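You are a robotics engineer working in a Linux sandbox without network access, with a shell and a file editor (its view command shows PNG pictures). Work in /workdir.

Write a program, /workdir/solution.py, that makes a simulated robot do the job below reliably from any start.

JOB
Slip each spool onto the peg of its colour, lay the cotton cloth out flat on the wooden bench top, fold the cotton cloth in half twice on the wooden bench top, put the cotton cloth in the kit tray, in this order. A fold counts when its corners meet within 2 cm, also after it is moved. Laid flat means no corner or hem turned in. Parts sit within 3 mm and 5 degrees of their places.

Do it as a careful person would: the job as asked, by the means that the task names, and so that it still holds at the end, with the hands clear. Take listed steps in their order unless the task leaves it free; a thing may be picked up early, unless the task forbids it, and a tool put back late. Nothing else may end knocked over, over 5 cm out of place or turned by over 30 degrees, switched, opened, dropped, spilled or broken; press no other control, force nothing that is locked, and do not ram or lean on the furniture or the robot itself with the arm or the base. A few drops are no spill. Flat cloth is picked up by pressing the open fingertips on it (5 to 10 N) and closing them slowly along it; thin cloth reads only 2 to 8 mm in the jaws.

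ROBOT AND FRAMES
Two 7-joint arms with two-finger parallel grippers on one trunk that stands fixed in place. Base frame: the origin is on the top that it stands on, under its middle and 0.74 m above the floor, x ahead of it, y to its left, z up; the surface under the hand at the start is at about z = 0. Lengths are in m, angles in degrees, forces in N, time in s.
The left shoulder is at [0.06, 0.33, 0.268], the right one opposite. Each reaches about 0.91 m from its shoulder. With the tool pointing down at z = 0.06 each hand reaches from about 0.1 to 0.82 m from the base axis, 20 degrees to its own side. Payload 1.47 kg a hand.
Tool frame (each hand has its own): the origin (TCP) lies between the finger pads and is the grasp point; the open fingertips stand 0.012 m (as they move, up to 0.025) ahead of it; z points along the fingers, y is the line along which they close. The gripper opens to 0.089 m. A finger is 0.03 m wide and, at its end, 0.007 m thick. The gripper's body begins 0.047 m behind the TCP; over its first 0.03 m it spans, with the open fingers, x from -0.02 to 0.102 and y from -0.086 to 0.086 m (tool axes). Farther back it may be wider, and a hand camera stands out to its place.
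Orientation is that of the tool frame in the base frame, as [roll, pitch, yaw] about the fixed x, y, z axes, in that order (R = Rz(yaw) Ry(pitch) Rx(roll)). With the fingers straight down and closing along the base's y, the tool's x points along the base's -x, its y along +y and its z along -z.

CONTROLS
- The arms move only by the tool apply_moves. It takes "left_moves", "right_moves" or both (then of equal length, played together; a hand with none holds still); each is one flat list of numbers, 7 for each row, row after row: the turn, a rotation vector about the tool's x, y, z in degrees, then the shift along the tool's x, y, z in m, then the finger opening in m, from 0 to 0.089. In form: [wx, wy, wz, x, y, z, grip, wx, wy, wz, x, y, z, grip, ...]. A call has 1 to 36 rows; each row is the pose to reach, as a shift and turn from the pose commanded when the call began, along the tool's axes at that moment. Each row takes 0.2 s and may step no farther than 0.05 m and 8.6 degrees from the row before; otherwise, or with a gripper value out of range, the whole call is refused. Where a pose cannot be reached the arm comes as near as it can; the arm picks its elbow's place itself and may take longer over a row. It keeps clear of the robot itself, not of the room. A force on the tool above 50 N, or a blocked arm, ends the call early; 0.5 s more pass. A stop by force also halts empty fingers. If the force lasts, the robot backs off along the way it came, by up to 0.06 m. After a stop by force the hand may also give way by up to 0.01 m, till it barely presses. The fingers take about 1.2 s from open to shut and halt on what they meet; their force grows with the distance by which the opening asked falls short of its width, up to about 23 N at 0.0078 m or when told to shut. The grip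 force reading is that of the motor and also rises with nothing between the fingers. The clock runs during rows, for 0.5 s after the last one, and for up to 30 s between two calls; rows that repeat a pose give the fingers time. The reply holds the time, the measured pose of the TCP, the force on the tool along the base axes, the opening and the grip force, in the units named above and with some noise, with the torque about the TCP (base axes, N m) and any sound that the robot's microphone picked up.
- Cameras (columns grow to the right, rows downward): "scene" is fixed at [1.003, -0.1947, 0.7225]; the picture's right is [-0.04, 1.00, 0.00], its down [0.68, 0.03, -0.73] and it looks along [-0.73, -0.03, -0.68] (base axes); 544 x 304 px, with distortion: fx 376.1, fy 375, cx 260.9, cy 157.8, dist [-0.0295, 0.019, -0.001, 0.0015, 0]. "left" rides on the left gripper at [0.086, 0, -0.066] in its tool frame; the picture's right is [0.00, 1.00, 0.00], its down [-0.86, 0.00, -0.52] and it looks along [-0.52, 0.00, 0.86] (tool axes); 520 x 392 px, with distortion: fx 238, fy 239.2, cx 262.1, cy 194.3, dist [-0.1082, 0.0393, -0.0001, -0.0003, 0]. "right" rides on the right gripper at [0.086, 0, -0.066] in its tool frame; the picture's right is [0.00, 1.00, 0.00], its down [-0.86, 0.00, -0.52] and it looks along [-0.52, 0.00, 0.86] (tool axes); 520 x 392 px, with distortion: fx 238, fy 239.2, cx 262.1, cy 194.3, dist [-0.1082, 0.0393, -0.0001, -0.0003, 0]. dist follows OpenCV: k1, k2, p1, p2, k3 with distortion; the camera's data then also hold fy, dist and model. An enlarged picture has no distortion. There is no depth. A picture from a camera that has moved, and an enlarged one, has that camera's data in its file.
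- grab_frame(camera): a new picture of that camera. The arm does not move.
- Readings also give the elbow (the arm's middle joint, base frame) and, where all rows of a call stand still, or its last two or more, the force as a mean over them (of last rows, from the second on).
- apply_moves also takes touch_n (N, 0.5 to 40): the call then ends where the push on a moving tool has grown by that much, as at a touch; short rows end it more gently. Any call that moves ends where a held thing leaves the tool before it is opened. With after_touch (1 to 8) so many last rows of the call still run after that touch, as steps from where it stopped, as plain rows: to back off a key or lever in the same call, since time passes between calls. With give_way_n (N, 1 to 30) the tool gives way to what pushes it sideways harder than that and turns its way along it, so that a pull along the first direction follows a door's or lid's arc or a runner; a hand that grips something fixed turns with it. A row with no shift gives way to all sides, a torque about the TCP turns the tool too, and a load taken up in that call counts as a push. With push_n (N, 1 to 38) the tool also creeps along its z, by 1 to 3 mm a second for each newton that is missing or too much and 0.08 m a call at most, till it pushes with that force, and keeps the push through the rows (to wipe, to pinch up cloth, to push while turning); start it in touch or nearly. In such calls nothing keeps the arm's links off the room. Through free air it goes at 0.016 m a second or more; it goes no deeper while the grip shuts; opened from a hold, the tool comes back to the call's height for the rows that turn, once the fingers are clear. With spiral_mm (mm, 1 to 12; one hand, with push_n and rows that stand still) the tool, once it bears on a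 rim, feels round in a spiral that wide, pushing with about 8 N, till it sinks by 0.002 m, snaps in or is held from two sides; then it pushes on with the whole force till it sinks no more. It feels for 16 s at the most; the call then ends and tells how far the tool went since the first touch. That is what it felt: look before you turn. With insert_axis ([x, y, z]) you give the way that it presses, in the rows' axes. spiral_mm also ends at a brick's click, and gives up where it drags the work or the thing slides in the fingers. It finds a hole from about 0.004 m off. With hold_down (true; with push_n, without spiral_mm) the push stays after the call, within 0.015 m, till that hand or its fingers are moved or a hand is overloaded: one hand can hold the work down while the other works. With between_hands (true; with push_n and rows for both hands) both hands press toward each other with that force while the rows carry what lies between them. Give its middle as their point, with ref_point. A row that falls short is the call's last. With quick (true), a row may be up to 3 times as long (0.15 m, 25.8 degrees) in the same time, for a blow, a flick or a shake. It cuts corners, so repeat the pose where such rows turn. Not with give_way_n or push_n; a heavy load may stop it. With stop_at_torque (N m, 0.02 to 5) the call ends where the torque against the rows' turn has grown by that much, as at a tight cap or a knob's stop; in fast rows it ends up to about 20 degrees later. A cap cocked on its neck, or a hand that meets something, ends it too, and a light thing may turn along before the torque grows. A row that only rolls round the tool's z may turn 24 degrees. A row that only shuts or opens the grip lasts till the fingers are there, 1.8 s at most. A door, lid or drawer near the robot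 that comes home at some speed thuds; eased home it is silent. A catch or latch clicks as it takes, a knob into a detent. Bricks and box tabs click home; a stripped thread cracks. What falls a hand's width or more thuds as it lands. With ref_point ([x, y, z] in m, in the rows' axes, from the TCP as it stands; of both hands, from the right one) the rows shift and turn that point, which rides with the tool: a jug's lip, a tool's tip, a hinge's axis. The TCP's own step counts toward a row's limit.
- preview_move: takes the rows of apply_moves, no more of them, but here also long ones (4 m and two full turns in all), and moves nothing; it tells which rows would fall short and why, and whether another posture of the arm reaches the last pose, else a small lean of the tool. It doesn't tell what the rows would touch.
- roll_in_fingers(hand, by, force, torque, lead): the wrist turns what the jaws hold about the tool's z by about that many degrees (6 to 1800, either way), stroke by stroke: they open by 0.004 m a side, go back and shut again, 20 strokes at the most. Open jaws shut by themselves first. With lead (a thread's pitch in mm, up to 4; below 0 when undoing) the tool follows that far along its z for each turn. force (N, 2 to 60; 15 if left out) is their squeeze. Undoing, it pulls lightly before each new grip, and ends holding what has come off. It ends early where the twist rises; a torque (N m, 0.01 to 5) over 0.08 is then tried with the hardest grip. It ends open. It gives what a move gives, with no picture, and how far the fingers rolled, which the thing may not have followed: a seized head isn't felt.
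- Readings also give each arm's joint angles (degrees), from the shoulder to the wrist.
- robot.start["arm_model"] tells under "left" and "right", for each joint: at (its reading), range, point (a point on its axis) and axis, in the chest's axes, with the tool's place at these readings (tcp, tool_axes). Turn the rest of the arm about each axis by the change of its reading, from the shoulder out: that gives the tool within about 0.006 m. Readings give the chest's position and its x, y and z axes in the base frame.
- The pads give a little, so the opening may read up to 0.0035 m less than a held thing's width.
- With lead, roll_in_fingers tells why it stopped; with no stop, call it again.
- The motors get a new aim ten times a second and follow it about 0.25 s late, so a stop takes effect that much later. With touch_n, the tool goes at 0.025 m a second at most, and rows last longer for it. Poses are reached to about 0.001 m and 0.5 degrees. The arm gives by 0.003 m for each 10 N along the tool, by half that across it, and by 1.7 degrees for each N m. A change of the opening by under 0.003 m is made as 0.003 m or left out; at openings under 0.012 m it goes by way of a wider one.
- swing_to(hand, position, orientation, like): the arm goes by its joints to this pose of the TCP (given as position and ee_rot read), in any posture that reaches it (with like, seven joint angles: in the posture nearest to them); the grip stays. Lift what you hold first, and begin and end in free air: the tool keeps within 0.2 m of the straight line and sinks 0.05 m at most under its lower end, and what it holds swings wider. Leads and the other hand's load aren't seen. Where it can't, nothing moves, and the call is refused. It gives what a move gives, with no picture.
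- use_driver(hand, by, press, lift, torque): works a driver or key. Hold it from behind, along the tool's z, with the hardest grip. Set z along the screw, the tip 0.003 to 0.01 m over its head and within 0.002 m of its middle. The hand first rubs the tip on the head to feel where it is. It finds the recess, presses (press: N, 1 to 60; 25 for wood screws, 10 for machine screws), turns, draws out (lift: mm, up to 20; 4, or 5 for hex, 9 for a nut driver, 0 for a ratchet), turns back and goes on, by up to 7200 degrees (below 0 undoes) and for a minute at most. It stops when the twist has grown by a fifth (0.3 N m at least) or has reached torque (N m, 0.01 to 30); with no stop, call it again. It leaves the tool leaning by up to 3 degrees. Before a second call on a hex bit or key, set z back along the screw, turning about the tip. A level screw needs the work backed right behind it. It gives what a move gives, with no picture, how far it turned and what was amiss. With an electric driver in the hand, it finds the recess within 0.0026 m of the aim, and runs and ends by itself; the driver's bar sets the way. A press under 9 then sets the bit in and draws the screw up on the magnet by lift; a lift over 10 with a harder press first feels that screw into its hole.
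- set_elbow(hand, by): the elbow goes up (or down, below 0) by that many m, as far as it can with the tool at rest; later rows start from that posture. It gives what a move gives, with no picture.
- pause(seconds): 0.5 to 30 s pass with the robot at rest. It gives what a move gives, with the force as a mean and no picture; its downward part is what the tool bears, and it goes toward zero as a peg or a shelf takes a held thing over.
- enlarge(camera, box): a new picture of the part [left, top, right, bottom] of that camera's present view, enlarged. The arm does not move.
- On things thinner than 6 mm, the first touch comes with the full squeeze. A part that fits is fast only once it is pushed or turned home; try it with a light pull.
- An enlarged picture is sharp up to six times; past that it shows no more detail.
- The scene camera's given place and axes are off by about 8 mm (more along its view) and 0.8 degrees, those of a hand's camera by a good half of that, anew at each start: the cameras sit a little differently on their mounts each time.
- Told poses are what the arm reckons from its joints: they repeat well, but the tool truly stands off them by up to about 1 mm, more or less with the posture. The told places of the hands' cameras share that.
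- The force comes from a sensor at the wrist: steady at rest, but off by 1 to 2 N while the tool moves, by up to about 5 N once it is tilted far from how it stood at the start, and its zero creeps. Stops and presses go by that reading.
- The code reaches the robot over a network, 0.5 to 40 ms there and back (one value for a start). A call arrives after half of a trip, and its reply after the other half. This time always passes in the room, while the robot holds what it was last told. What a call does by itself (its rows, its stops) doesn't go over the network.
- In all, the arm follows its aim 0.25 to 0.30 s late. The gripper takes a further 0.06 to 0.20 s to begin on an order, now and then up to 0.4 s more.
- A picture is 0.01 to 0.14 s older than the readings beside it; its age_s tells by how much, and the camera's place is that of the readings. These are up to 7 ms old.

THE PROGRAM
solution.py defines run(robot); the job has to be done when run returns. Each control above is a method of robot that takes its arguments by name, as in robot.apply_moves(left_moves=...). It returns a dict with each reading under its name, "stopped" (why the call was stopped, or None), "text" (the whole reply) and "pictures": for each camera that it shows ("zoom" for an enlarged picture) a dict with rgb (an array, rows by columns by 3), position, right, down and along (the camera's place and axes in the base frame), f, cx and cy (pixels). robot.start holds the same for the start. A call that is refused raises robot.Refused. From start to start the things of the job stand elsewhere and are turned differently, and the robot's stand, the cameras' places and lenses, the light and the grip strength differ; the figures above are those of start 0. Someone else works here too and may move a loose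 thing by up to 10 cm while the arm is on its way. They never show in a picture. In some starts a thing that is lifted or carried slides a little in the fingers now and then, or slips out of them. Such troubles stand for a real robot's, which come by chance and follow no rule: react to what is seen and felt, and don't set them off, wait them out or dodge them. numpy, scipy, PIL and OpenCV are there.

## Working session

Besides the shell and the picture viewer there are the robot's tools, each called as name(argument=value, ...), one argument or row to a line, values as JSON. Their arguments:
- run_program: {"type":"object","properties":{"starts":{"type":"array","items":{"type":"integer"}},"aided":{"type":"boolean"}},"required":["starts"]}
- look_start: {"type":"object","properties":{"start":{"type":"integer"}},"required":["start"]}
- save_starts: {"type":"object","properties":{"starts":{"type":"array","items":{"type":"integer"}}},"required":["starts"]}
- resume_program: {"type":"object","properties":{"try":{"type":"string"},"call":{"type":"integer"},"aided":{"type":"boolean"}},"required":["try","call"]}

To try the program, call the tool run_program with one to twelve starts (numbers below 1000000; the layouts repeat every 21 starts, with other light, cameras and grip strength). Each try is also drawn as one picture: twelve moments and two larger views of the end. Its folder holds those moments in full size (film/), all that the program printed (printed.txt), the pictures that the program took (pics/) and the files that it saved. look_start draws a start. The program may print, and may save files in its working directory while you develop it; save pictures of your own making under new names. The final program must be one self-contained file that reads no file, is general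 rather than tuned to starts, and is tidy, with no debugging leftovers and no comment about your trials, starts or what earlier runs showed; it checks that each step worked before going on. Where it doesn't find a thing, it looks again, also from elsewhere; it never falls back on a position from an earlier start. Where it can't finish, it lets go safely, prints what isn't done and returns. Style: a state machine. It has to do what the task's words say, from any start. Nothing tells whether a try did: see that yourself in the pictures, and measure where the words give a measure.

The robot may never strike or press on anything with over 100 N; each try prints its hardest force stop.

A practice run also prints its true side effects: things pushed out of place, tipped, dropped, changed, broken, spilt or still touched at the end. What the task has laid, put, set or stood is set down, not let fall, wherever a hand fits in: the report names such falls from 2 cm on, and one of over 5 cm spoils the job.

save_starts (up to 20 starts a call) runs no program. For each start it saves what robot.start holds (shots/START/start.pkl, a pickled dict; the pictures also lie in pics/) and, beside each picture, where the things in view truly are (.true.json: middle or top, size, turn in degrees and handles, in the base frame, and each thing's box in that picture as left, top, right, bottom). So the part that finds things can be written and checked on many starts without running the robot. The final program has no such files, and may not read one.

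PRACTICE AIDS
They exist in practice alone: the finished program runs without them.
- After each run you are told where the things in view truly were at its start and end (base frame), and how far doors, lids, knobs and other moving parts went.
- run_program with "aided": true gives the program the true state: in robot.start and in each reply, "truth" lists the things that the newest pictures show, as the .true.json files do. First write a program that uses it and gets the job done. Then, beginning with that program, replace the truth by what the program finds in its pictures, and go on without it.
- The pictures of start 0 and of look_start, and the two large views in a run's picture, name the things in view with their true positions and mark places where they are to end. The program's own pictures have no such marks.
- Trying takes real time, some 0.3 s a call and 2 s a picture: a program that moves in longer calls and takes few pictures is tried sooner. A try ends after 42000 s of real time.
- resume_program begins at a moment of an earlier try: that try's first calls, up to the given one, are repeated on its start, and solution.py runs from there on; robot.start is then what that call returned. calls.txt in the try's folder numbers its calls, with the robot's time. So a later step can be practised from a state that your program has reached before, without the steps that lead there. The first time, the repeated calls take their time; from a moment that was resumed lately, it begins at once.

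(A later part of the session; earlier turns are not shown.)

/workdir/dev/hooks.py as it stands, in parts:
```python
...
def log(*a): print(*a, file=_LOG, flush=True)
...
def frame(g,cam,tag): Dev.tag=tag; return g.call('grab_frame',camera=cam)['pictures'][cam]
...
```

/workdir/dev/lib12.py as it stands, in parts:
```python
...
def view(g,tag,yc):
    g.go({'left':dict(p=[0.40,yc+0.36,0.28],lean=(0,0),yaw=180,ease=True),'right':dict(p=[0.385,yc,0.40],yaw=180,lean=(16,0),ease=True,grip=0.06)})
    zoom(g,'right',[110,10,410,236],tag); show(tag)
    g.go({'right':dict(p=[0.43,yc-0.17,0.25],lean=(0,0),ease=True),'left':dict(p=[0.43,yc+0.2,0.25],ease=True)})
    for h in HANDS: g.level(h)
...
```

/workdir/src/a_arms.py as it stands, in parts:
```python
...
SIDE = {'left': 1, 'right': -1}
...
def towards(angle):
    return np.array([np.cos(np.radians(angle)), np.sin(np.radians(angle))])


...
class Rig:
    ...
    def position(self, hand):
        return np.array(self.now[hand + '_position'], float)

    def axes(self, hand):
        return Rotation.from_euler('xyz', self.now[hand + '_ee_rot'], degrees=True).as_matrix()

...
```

View /workdir/dev/v.png

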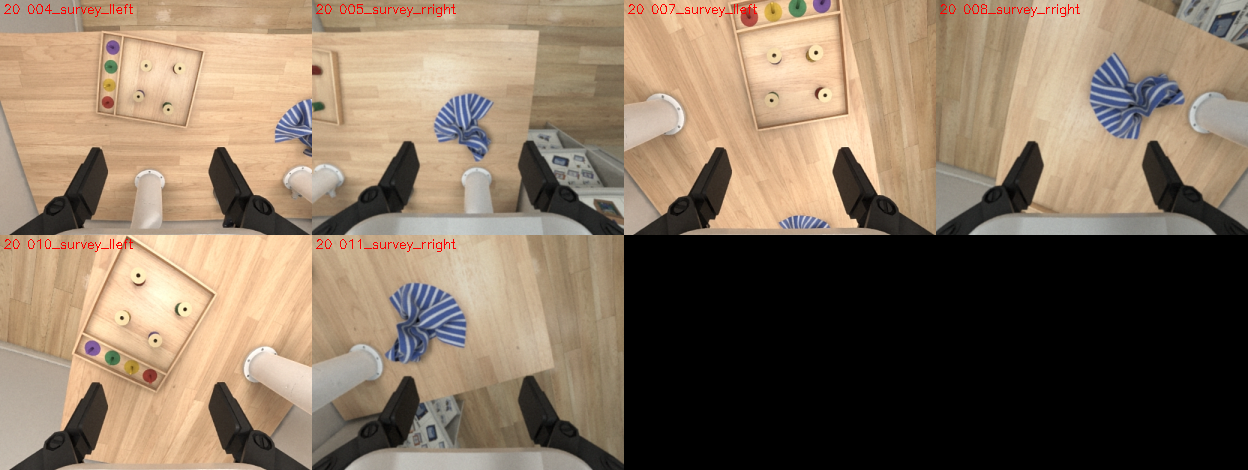

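```bash
cd /workdir; cat > src/b_sight.py <<'EOF'


# ---------------------------------------------------------------- pictures

class View:
    """A picture with the place of its camera; `fix` is that camera's mounting error in the tool frame."""

    def __init__(self, picture, tool=np.eye(3), fix=np.zeros(6)):
        self.picture, self.tool = picture, tool
        self.rgb = np.ascontiguousarray(picture['rgb'])
        turn = tool @ Rotation.from_rotvec(fix[3:]).as_matrix() @ tool.T
        self.position = np.array(picture['position']) + tool @ fix[:3]
        self.axes = turn @ np.array([picture['right'], picture['down'], picture['along']], float).T
        self.matrix = np.array([[picture['f'], 0, picture['cx']], [0, picture.get('fy', picture['f']), picture['cy']], [0, 0, 1.0]])
        self.lens = np.array(picture.get('dist', np.zeros(5)), float)

    def fixed(self, fix):
        return View(self.picture, self.tool, fix)

    def project(self, points):
        seen = (np.asarray(points, float) - self.position) @ self.axes
        flat = seen[..., :2] / np.maximum(seen[..., 2:], 1e-3)
        x, y = np.moveaxis(np.clip(flat, -2, 2), -1, 0)
        k1, k2, p1, p2, k3 = self.lens
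        r2 = x * x + y * y
        gain = 1 + r2 * (k1 + r2 * (k2 + r2 * k3))
        bent = np.stack([x * gain + 2 * p1 * x * y + p2 * (r2 + 2 * x * x), y * gain + p1 * (r2 + 2 * y * y) + 2 * p2 * x * y], -1)
        return bent * self.matrix.diagonal()[:2] + self.matrix[:2, 2]

    def rays(self, pixels):
        flat = cv2.undistortPoints(np.asarray(pixels, float).reshape(-1, 1, 2), self.matrix, self.lens)[:, 0]
        return np.c_[flat, np.ones(len(flat))] @ self.axes.T

    def ground(self, pixels, z=0.0):
        rays = self.rays(pixels)
        return self.position[:2] + rays[:, :2] * ((z - self.position[2]) / np.minimum(rays[:, 2:], -1e-3))

    def sample(self, points):
        """The colours at these points (rows by columns by 3), and which of them are in the picture."""
        pixels = self.project(points).astype(np.float32)
        inside = np.all((pixels > 2) & (pixels < np.array(self.rgb.shape[1::-1]) - 3), axis=-1)
        return cv2.remap(self.rgb, pixels[..., 0], pixels[..., 1], cv2.INTER_CUBIC).astype(np.float32), inside


class Chart:
    """A raster on the bench: columns run along `heading`, rows along the direction 90 degrees to its left."""

    def __init__(self, centre, half, step, heading=0.0):
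        self.centre, self.step = np.array(centre[:2], float), step
        self.axes = np.array([towards(heading), towards(heading + 90)])
        self.middle = np.round(np.broadcast_to(half, 2) / step)
        columns, rows = np.meshgrid(*(np.arange(2 * m + 1) for m in self.middle))
        self.points = self.place(np.stack([columns, rows], -1))

    def place(self, pixels):
        return self.centre + (np.asarray(pixels) - self.middle) * self.step @ self.axes

    def pixel(self, points):
        return (np.asarray(points) - self.centre) @ self.axes.T / self.step + self.middle

    def draw(self, view, z=0.0):
        return view.sample(np.dstack([self.points, np.full(self.points.shape[:2], z)]))


def blur(image, sigma):
    return cv2.GaussianBlur(image.astype(np.float32), (0, 0), sigma)


def disc(radius):
    return cv2.getStructuringElement(cv2.MORPH_ELLIPSE, (2 * int(radius) + 1,) * 2)


def is_wood(rgb):
    red, green, blue = np.moveaxis(rgb, -1, 0)
    return (red > 1.08 * blue) & (red > 0.98 * green) & (red < 1.6 * green) & (blue > 0.4 * red) & (red > 70)


def wood_grain(chart, view):
    """The fine pattern of the wood as seen on the bench's plane, and where there is wood."""
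    rgb, inside = chart.draw(view)
    wood = cv2.erode((inside & is_wood(blur(rgb, 1))).astype(np.uint8), disc(2)).astype(np.float32)
    light = np.log(rgb[..., 1:].mean(-1) + 5)
    grain = (blur(light, 0.8) - blur(light * wood, 4) / (blur(wood, 4) + 1e-6)) * wood
    return np.clip(grain, -0.04, 0.04), wood > 0


def match_grain(chart, first, second, reach, size=14):
    """Patches of wood seen in both pictures: their pixels in each, and how firmly the grain pins them down."""
    (a, in_a), (b, in_b) = first, second
    both = cv2.blur((in_a & in_b).astype(np.float32), (2 * size + 1,) * 2)
    edge, found = size + reach, []
    for row in range(edge, a.shape[0] - edge, size):
        for column in range(edge, a.shape[1] - edge, size):
            if both[row, column] < 0.9:
                continue
            patch = a[row - size:row + size + 1, column - size:column + size + 1]
            score = cv2.matchTemplate(b[row - edge:row + edge + 1, column - edge:column + edge + 1], patch, cv2.TM_CCOEFF_NORMED)
            i, j = np.unravel_index(score.argmax(), score.shape)
            if score[i, j] < 0.55 or not (0 < i < 2 * reach and 0 < j < 2 * reach):
                continue
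            s = score[i - 1:i + 2, j - 1:j + 2].astype(float)
            cross = (s[2, 2] + s[0, 0] - s[2, 0] - s[0, 2]) / 4
            peak = -np.array([[s[1, 0] + s[1, 2] - 2 * s[1, 1], cross], [cross, s[0, 1] + s[2, 1] - 2 * s[1, 1]]])
            if np.linalg.eigvalsh(peak)[0] > 0.005:
                shift = np.linalg.solve(peak, [(s[1, 2] - s[1, 0]) / 2, (s[2, 1] - s[0, 1]) / 2]) + [j - reach, i - reach]
                found.append((chart.place([column, row]), chart.place([column, row] + shift),
                              np.linalg.cholesky(peak / (1.05 - s[1, 1])) / chart.step))
    return found


def calibrate(views, chart, bare):
    """The mounting error of a hand camera: the one that makes the wood look the same from all its views."""
    fix, count = np.zeros(6), 0
    for reach in (12, 5, 3):
        now = [view.fixed(fix) for view in views]
        grains = [(grain, wood & bare) for grain, wood in (wood_grain(chart, view) for view in now)]
        pairs = []
        for i, j in zip(*np.triu_indices(len(views), 1)):
            found = match_grain(chart, grains[i], grains[j], reach)
            if found:
                here, there, firm = map(np.array, zip(*found))
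                pairs.append((i, j, now[i].project(np.pad(here, ((0, 0), (0, 1)))), now[j].project(np.pad(there, ((0, 0), (0, 1)))), firm))

        def misfit(guess):
            seen = [view.fixed(guess) for view in views]
            apart = [np.einsum('ni,nij->nj', seen[i].ground(a) - seen[j].ground(b), firm).ravel() for i, j, a, b, firm in pairs]
            return np.concatenate(apart + [guess / 0.04])

        if not pairs:
            return fix, 0
        for scale in (0.2 * reach, 0.05 * reach):
            fix = optimize.least_squares(misfit, fix, loss='cauchy', f_scale=scale, x_scale=0.01).x
        count = int((np.abs(misfit(fix)[:-6]).reshape(-1, 2).max(1) < 0.4).sum())
    return fix, count
EOF
cat > dev/vis.py <<'EOF'
import pickle,glob,sys,os,numpy as np,cv2,time,json
ns={}
exec(''.join(open(f).read() for f in sorted(glob.glob('/workdir/src/[a-d]_*.py'))),ns); globals().update(ns)
def load(f,fix=np.zeros(6)):
    d=pickle.load(open(f,'rb')); h=d['cam']
    v=View(d['pic'],Rotation.from_euler('xyz',d['r'][h+'_ee_rot'],degrees=True).as_matrix() if h!='scene' else np.eye(3),fix); v.truth=d['truth']; v.r=d['r']; v.name=f; return v
def dirs(run): return sorted(glob.glob(f'/workdir/runs/{run}_start*'),key=lambda d:int(d.split('start')[-1]))
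def montage(ims,cols,scale=1.0,path='/workdir/dev/v.png'):
    ims=[cv2.resize(np.clip(i,0,255).astype(np.uint8),None,fx=scale,fy=scale,interpolation=cv2.INTER_AREA) for i in ims]
    H=max(i.shape[0] for i in ims); W=max(i.shape[1] for i in ims)
    ims=[cv2.copyMakeBorder(i if i.ndim==3 else np.dstack([i]*3),0,H-i.shape[0],0,W-i.shape[1],0,0) for i in ims]
    while len(ims)%cols: ims.append(ims[0]*0)
    cv2.imwrite(path,np.vstack([np.hstack(ims[i:i+cols]) for i in range(0,len(ims),cols)])[...,::-1])
EOF
cat > dev/t_cal.py <<'EOF'
from vis import *
for d in dirs('010'):
    out=d.split('start')[-1]
    for h in ('left','right'):
        V=[load(f) for f in sorted(glob.glob(f'{d}/k*survey_?{h}.pkl'))]
        ch=Chart([0.35,0.25*SIDE[h]],[0.32,0.45],0.002); bare=np.linalg.norm(ch.points-[0.463,0.331],axis=-1)>0.21
        t=time.time(); fix,n=calibrate(V,ch,bare); out+=f' | {h} {np.round(fix[:3]*1000,1)} {np.round(np.degrees(fix[3:]),2)} n={n} {time.time()-t:.1f}s'
        if h=='left':
            for fx in (fix*0,fix):
                E=[]
                for v in V:
                    v2=v.fixed(fx)
                    for s in [[0.507,0.232],[0.514,0.332],[0.38,0.264],[0.422,0.358]]:
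                        c=Chart(s,0.02,0.0005); rgb,_=c.draw(v2,0.048); g=blur(rgb.mean(-1),3); m=np.linalg.norm(c.points-s,axis=-1)
                        r=blur(g,14)-g; r[m>0.012]=-99; p=c.points[np.unravel_index(r.argmax(),r.shape)]
                        wgt=np.clip(r-0.5*r.max(),0,None)*(np.linalg.norm(c.points-p,axis=-1)<0.006); E.append((c.points*wgt[...,None]).sum((0,1))/wgt.sum()-s)
                out+=' err %.1f'%(1000*np.median(np.linalg.norm(E,axis=1)))
    print(out)
EOF
cd dev; python3 t_cal.py
```

```text
20 | left [ 2.7 -0.7 -4.1] [-0.19  0.29 -0.15] n=245 0.9s err 4.1 err 1.7 | right [  4.1   1.5 -10.1] [ 0.29 -0.09 -0.88] n=529 1.0s
41 | left [-2.7  0.6  6. ] [ 0.16 -0.07  0.94] n=185 0.8s err 2.4 err 2.3 | right [-0.5  3.1 -1.8] [ 1.42 -0.58 -1.63] n=245 1.0s
62 | left [-0.3 -1.6  5. ] [-0.11  0.19  0.25] n=306 0.7s err 3.2 err 2.6 | right [5.9 1.3 2.5] [-0.13 -0.41 -0.45] n=582 0.9s
83 | left [-4.3  2.9 -4.2] [-0.02 -0.41 -0.65] n=344 0.6s err 9.2 err 1.4 | right [3.5 6.5 0.8] [ 0.67  0.17 -0.23] n=564 1.1s
104 | left [-2.6 -1.2  3.8] [-0.36  0.37  0.08] n=314 0.8s err 2.8 err 1.5 | right [ 0.9 -0.1 -3.7] [-0.03  0.02 -0.98] n=569 1.0s
125 | left [ 0.5 -0.5  1.6] [ 0.36  0.28 -1.01] n=411 0.9s err 4.3 err 2.0 | right [-7.5  2.   3.7] [ 0.2  -0.17  0.35] n=538 1.0s
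146 | left [2.2 1.3 1.1] [-0.09 -0.03  0.15] n=385 0.8s err 2.3 err 1.7 | right [ 4.5  0.5 -7.3] [ 0.19 -0.25  0.07] n=536 1.0s
167 | left [ 1.7  0.3 -1.4] [0.25 0.27 0.28] n=393 0.8s err 2.8 err 1.2 | right [ 2.3  6.5 -3.4] [-0.25  0.18  0.27] n=565 1.1s
188 | left [-3.5  2.1  8.7] [ 0.05 -0.29 -0.45] n=397 0.8s err 3.7 err 0.7 | right [-3.2 -3.8 -0.2] [ 0.54 -0.19 -0.4 ] n=553 1.2s
209 | left [-0.5 -4.3  1.9] [-0.36 -0.11  0.37] n=243 0.9s err 2.4 err 1.1 | right [-2.9  6.3  2. ] [ 0.14 -0.21 -0.53] n=506 1.1s
230 | left [ 0.1  5.6 -1.2] [ 0.44  0.05 -1.44] n=252 0.9s err 7.2 err 3.2 | right [-1.1 -3.   3.6] [ 0.17  0.1  -1.  ] n=604 1.1s
251 | left [ 0.5 -3.4 -1.8] [-0.05  0.1  -0.01] n=377 0.8s err 2.8 err 0.8 | right [-0.4 -1.8 -4.6] [-0.3  -0.14  0.41] n=548 1.0s
```

```bash
cd /workdir && ls && wc -l src/* dev/*.py
```

```text
dev
pics
runs
shots
solution.py
src
start0
   328 src/a_arms.py
   134 src/b_sight.py
     3 dev/dry.py
    24 dev/e1.py
   191 dev/e10.py
   189 dev/e11.py
   185 dev/e12.py
    41 dev/e13.py
   113 dev/e14.py
   123 dev/e15.py
   114 dev/e16.py
   118 dev/e17.py
   125 dev/e18.py
   103 dev/e19.py
    27 dev/e2.py
   135 dev/e20.py
    40 dev/e3.py
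    25 dev/e4.py
    70 dev/e5.py
   115 dev/e6.py
   122 dev/e7.py
   156 dev/e8.py
   185 dev/e9.py
    36 dev/fake.py
    14 dev/geo.py
    10 dev/hang.py
    10 dev/hang1.py
    55 dev/hooks.py
    31 dev/kin.py
    13 dev/lay.py
   105 dev/lib0.py
   102 dev/lib12.py
    17 dev/mont.py
    11 dev/notch.py
     8 dev/off.py
    10 dev/offs.py
    16 dev/sheet.py
    13 dev/spr.py
    18 dev/t_cal.py
    19 dev/tags.py
    13 dev/vis.py
    15 dev/x.py
  3182 total
```

```bash
cd /workdir && cat src/a_arms.py
```

```text
"""Spools onto their pegs; cloth laid flat, folded twice and put in the kit tray."""
import cv2
import numpy as np
from scipy import ndimage, optimize
from scipy.spatial.transform import Rotation

HANDS = ('left', 'right')
SIDE = {'left': 1, 'right': -1}
OTHER = {'left': 'right', 'right': 'left'}
OPEN = 0.089
DOWN = np.diag([-1.0, 1.0, -1.0])


# ---------------------------------------------------------------- small geometry

def unit(v):
    v = np.asarray(v, float)
    return v / max(np.linalg.norm(v), 1e-12)


def perp(v):
    return np.array([-v[1], v[0]])


def bearing(v):
    return float(np.degrees(np.arctan2(v[1], v[0])))


def towards(angle):
    return np.array([np.cos(np.radians(angle)), np.sin(np.radians(angle))])


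def wrap(angle):
    return (angle + 180.0) % 360.0 - 180.0


def dist(a, b):
    return float(np.linalg.norm(np.asarray(a) - np.asarray(b)))


def turn_between(a, b):
    return float(np.degrees(np.arccos(np.clip((np.trace(a.T @ b) - 1) / 2, -1, 1))))


def tool_axes(yaw, lean_x=0.0, lean_y=0.0):
    """Fingers down, the hand camera looking towards `yaw`; then the fingers lean towards x and y."""
    lean, turn = Rotation.from_rotvec([[lean_y, -lean_x, 0], [0, 0, yaw]], degrees=True).as_matrix()
    return lean @ turn @ DOWN


def fingertips(pose):
    """From the TCP to the middle between the fingertips, at the height of their lowest edge."""
    rot = tool_axes(*pose[3:6])
    ahead = 0.0245 - 0.0125 * np.clip((pose[6] - 0.035) / 0.054, 0, 1) ** 1.6
    return ahead * rot[:, 2] - [0, 0, 0.012 * abs(rot[2, 0]) + (pose[6] / 2 + 0.006) * abs(rot[2, 1])]


class Trouble(Exception):
    """A step did not go as planned; the state machine looks again and decides anew."""


# ---------------------------------------------------------------- the arms

class Arm:
    """Kinematics of one arm, and its shape as a set of balls."""
    RADII = np.array([.065, .065, .07, .055, .055, .055, .065, .06, .05, .05, .05, .055, .05, .06,
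                      .048, .028, .04, .04, .036, .036, .034, .025, .022, .028, .028, .018, .018])
    HAND = slice(14, None)

    def __init__(self, hand, model, chest):
        self.hand = hand
        self.at = np.array(model['at'])
        self.low, self.high = np.array(model['range']).T
        self.axis = np.array([unit(a) for a in model['axis']])
        self.point = np.array(model['point']) + chest
        self.tcp = np.array(model['tcp']) + chest
        self.tool = Rotation.from_matrix(np.array(model['tool_axes']).T).as_matrix()
        self.base = self.point[0, :2]

    def forward(self, q):
        turns = Rotation.from_rotvec(self.axis * (q - self.at)[:, None], degrees=True).as_matrix()
        rot, shift, points, axes = np.eye(3), np.zeros(3), [], []
        for turn, axis, point in zip(turns, self.axis, self.point):
            points.append(rot @ point + shift)
            axes.append(rot @ axis)
            shift = shift + rot @ (point - turn @ point)
            rot = rot @ turn
        return np.array(points), np.array(axes), rot @ self.tcp + shift, rot @ self.tool

    def inverse(self, q, position, rot, steps=12):
        """The joints that reach the pose with the least motion from q, or None."""
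        q = np.array(q, float)
        for _ in range(steps):
            points, axes, here, now = self.forward(q)
            error = np.r_[position - here, 0.3 * Rotation.from_matrix(rot @ now.T).as_rotvec()]
            if np.linalg.norm(error) < 5e-4:
                return q if np.all((q > self.low + 1) & (q < self.high - 1)) else None
            jac = np.vstack([np.cross(axes, position - points).T, 0.3 * axes.T])
            step = np.degrees(jac.T @ np.linalg.solve(jac @ jac.T + 1e-5 * np.eye(6), error))
            q += step * min(1.0, 20 / np.abs(step).max())
        return None

    def balls(self, q, grip):
        points, axes, tcp, rot = self.forward(q)
        shoulder, upper, elbow, wrist = points[0], points[2], points[3], points[4]
        bend = wrist + axes[4] * ((elbow - wrist) @ axes[4])
        top = tcp + rot[:, 2] * ((wrist - tcp) @ rot[:, 2])
        links = [shoulder * [1, 1, 0.2], shoulder * [1, 1, 0.6], shoulder,
                 0.67 * shoulder + 0.33 * upper, 0.33 * shoulder + 0.67 * upper, upper, elbow, bend,
                 0.75 * bend + 0.25 * wrist, 0.5 * (bend + wrist), 0.25 * bend + 0.75 * wrist, wrist, top,
                 elbow + 0.09 * SIDE[self.hand] * axes[3]]
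        half = grip / 2
        hand = np.array([[0, 0, -.19], [0, .04 * SIDE[self.hand], -.165], [0, .018, -.135], [0, -.018, -.135],
                         [0, .022, -.085], [0, -.022, -.085], [-.028, 0, -.11], [.093, 0, -.073], [.06, 0, -.1],
                         [0, half + .018, -.04], [0, -half - .018, -.04], [0, half, .005], [0, -half, .005]])
        return np.vstack([links, tcp + hand @ rot.T])

    def azimuth(self, position):
        return bearing(position[:2] - self.base)

    def ease(self, pose, recline):
        """Leans the tool so that the arm is not stretched out, nor its upper part reclined by more than this."""
        pose = pose.copy()
        for _ in range(30):
            along = tool_axes(*pose[3:6])[:, 2]
            top = pose[:3] - 0.247 * along - self.point[0]
            out = unit(top[:2])
            wrist = np.array([np.linalg.norm(top[:2]), top[2]]) - 0.076 * unit([-along[2], along[:2] @ out])
            span = np.linalg.norm(wrist)
            opening = np.arccos(np.clip((span ** 2 - 0.0347) / (0.5954 * span), -1, 1))
            back = np.degrees(np.arctan2(wrist[1], wrist[0]) + opening) - 79.8
            if span > 0.632:
                pose[4:6] += 2 * out
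            elif back > recline or span < 0.146:
                pose[4:6] -= 2 * out
            else:
                break
        return pose


class Rig:
    """Moves the two arms through waypoints, after playing each path through on the arm model.

    A pose is [x, y, z, yaw, lean_x, lean_y, opening]. A waypoint is a dict of what changes:
    p (place), tip (place of the fingertips), z, by (shift), yaw, lean, grip; rows and step slow it down; ease lets the tool lean.
    """
    REAR_LIMIT = -0.175
    RACK_FRONT = 0.08
    ELBOW_SWAY = 0.14
    POLE = np.array([[0.0, 0.0, z, r] for z, r in [(.04, .06), (.1, .06)] + [(z, .03) for z in np.arange(.15, .9, .04)]])

    def __init__(self, robot):
        self.robot = robot
        self.now = robot.start
        chest = np.array(self.now['chest position'])
        self.arm = {h: Arm(h, self.now['arm_model'][h], chest) for h in HANDS}
        self.grip = {h: min(self.width(h), OPEN) for h in HANDS}
        self.right_edge = -0.47

    def call(self, control, **arguments):
        try:
            reply = getattr(self.robot, control)(**arguments)
        except self.robot.Refused as refusal:
            raise Trouble(f'{control} was refused: {refusal}')
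        if 'left_position' in reply:
            self.now = reply
        return reply

    def position(self, hand):
        return np.array(self.now[hand + '_position'], float)

    def axes(self, hand):
        return Rotation.from_euler('xyz', self.now[hand + '_ee_rot'], degrees=True).as_matrix()

    def joints(self, hand):
        return np.array(self.now[hand + '_joint angles'], float)

    def force(self, hand):
        return np.array(self.now[hand + '_force'], float)

    def width(self, hand):
        return self.now[hand + '_width']

    def squeeze(self, hand):
        return self.now[hand + '_gripper_force']

    def pose(self, hand):
        rot = self.axes(hand)
        lean = unit(rot[:2, 2]) * np.degrees(np.arccos(np.clip(-rot[2, 2], -1, 1)))
        upright = DOWN @ tool_axes(0, *lean).T @ rot @ DOWN
        return np.array([*self.position(hand), bearing(upright[:, 0]), *lean, self.grip[hand]])

    def state(self):
        return {h: (self.pose(h), self.joints(h)) for h in HANDS}

    def _next_pose(self, hand, pose, q, way, recline):
        arm, goal = self.arm[hand], pose.copy()
        goal[:3] = np.add(way.get('p', way.get('tip', goal[:3])), way.get('by', 0.0))
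        goal[2] = way.get('z', goal[2])
        goal[4:6] = way.get('lean', goal[4:6])
        goal[6] = way.get('grip', goal[6])
        if 'yaw' in way:
            middle = pose[3] + wrap(arm.azimuth(goal) - arm.azimuth(pose)) - SIDE[hand] * q[6]
            goal[3] = middle + wrap(way['yaw'] - middle)
        for _ in range(2 if 'tip' in way else 1):
            if 'tip' in way:
                goal[:3] = np.array(way['tip']) - fingertips(goal)
            if way.get('ease'):
                goal = arm.ease(goal, recline)
        if 'tip' in way:
            goal[:3] = np.array(way['tip']) - fingertips(goal)
        return goal

    def gap(self, balls):
        """How far the arms are from each other, from the pole, from the wall and rack behind them and from swaying out."""
        radii = Arm.RADII
        gaps = [(np.linalg.norm(balls['left'][:, None] - balls['right'], axis=2) - radii[:, None] - radii).min()]
        beside = np.maximum(balls['right'][:, :2] - [self.RACK_FRONT, self.right_edge - 0.015], 0)
        gaps.append((np.linalg.norm(beside, axis=1) - radii).min())
        for own in balls.values():
            gaps.append((own[:, 0] - radii).min() - self.REAR_LIMIT)
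            gaps.append(self.ELBOW_SWAY - abs((own[5, :2] - own[2, :2]) @ perp(unit(own[11, :2] - own[2, :2]))))
            gaps.append((np.linalg.norm(own[:, None] - self.POLE[:, :3], axis=2) - radii[:, None] - self.POLE[:, 3]).min())
            gaps.append((np.linalg.norm(own[Arm.HAND, None] - own[:3], axis=2) - radii[Arm.HAND, None] - radii[:3]).min() + 0.015)
        return min(gaps)

    def plan(self, ways, state=None):
        """Rows for the hands and the state after them, or None if the path cannot be followed safely."""
        ways = {h: [w] if isinstance(w, dict) else w for h, w in ways.items()}
        eased = any(way.get('ease') for own in ways.values() for way in own)
        for recline in (29, 21, 12) if eased else (29,):
            planned = self._play(ways, dict(state or self.state()), recline)
            if planned:
                return planned
        return None

    def _play(self, ways, state, recline, step=0.047, turn=7.7):
        balls = {h: self.arm[h].balls(state[h][1], state[h][0][6]) for h in HANDS}
        least = min(0.0, self.gap(balls) - 0.004)
        rows = {h: [] for h in ways}
        for index in range(max(map(len, ways.values()))):
            legs, count = {}, 1
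            for hand, own in ways.items():
                way = own[index] if index < len(own) else {}
                pose, q = state[hand]
                change = self._next_pose(hand, pose, q, way, recline) - pose
                swept = 10 * turn_between(*(tool_axes(*(pose + t * change)[3:6]) for t in (0.45, 0.55)))
                count = max(count, way.get('rows', 1), int(np.ceil(swept / turn)),
                            int(np.ceil(np.linalg.norm(change[:3]) / way.get('step', step))))
                legs[hand] = pose, change
            for k in range(1, count + 1):
                for hand, (pose, change) in legs.items():
                    row = pose + change * k / count
                    rows[hand].append(row)
                    if k % 2 == 0 or k == count:
                        q = self.arm[hand].inverse(state[hand][1], row[:3], tool_axes(*row[3:6]))
                        if q is None:
                            return None
                        state[hand] = row, q
                        balls[hand] = self.arm[hand].balls(q, row[6])
                if (k % 2 == 0 or k == count) and self.gap(balls) < least:
                    return None
        return rows, state

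    def can(self, *stages, state=None):
        """The state after these stages of waypoints, or None."""
        for ways in stages:
            planned = self.plan(ways, state)
            if planned is None:
                return None
            state = planned[1]
        return state

    def move(self, ways, **options):
        """Follows the waypoints. Returns why the motion was stopped, or None."""
        planned = self.plan(ways)
        if planned is None:
            raise Trouble('no safe path')
        rows = planned[0]
        for first in range(0, len(next(iter(rows.values()))), 36):
            moves = {}
            for hand, own in rows.items():
                rot, here, flat = self.axes(hand), self.position(hand), []
                for row in own[first:first + 36]:
                    flat += [*Rotation.from_matrix(rot.T @ tool_axes(*row[3:6])).as_rotvec(degrees=True),
                             *(rot.T @ (row[:3] - here)), np.clip(row[6], 0, OPEN)]
                moves[hand + '_moves'] = [round(float(x), 5) for x in flat]
            stopped = self.call('apply_moves', **moves, **options)['stopped']
            for hand in rows:
                asked = moves[hand + '_moves'][-1]
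                self.grip[hand] = min(self.width(hand), OPEN) if stopped and asked > 0.01 else asked
            if stopped:
                return stopped
            if 'push_n' not in options:
                for hand, own in rows.items():
                    if dist(self.position(hand), own[first:first + 36][-1][:3]) > 0.015:
                        return 'the arm fell short'
        return None

    def go(self, ways, **options):
        stopped = self.move(ways, **options)
        if stopped:
            raise Trouble(stopped)

    def posture(self, hand, pose, flip=0):
        """Joints for the pose with the elbow up; flip (+1 or -1) turns the wrist over, for places near the shoulder."""
        arm = self.arm[hand]
        azimuth = arm.azimuth(pose)
        roll = SIDE[hand] * wrap(pose[3] - azimuth - 180 * (flip == 0))
        if flip:
            seed = [-SIDE[hand] * azimuth + 35 * flip, -15, -30 * flip, 140, 150 * flip, -55, wrap(roll + 45 * flip)]
        else:
            seed = [-SIDE[hand] * azimuth, -15, 0, 125, 0, 65, roll]
        return arm.inverse(seed, pose[:3], tool_axes(*pose[3:6]), steps=40)

    def swing(self, hand, pose, q):
        orientation = Rotation.from_matrix(tool_axes(*pose[3:6])).as_euler('xyz', degrees=True)
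        reply = self.call('swing_to', hand=hand, position=pose[:3].tolist(), orientation=orientation.tolist(), like=q.tolist())
        if reply['stopped']:
            raise Trouble(reply['stopped'])

    def level(self, hand):
        """Brings an elbow that has drifted sideways back up; the hand has to be in free air."""
        if abs(self.joints(hand)[2]) > 25:
            pose = self.pose(hand)
            q = self.posture(hand, pose)
            if q is not None and abs(q[2]) < 15:
                self.swing(hand, pose, q)
```

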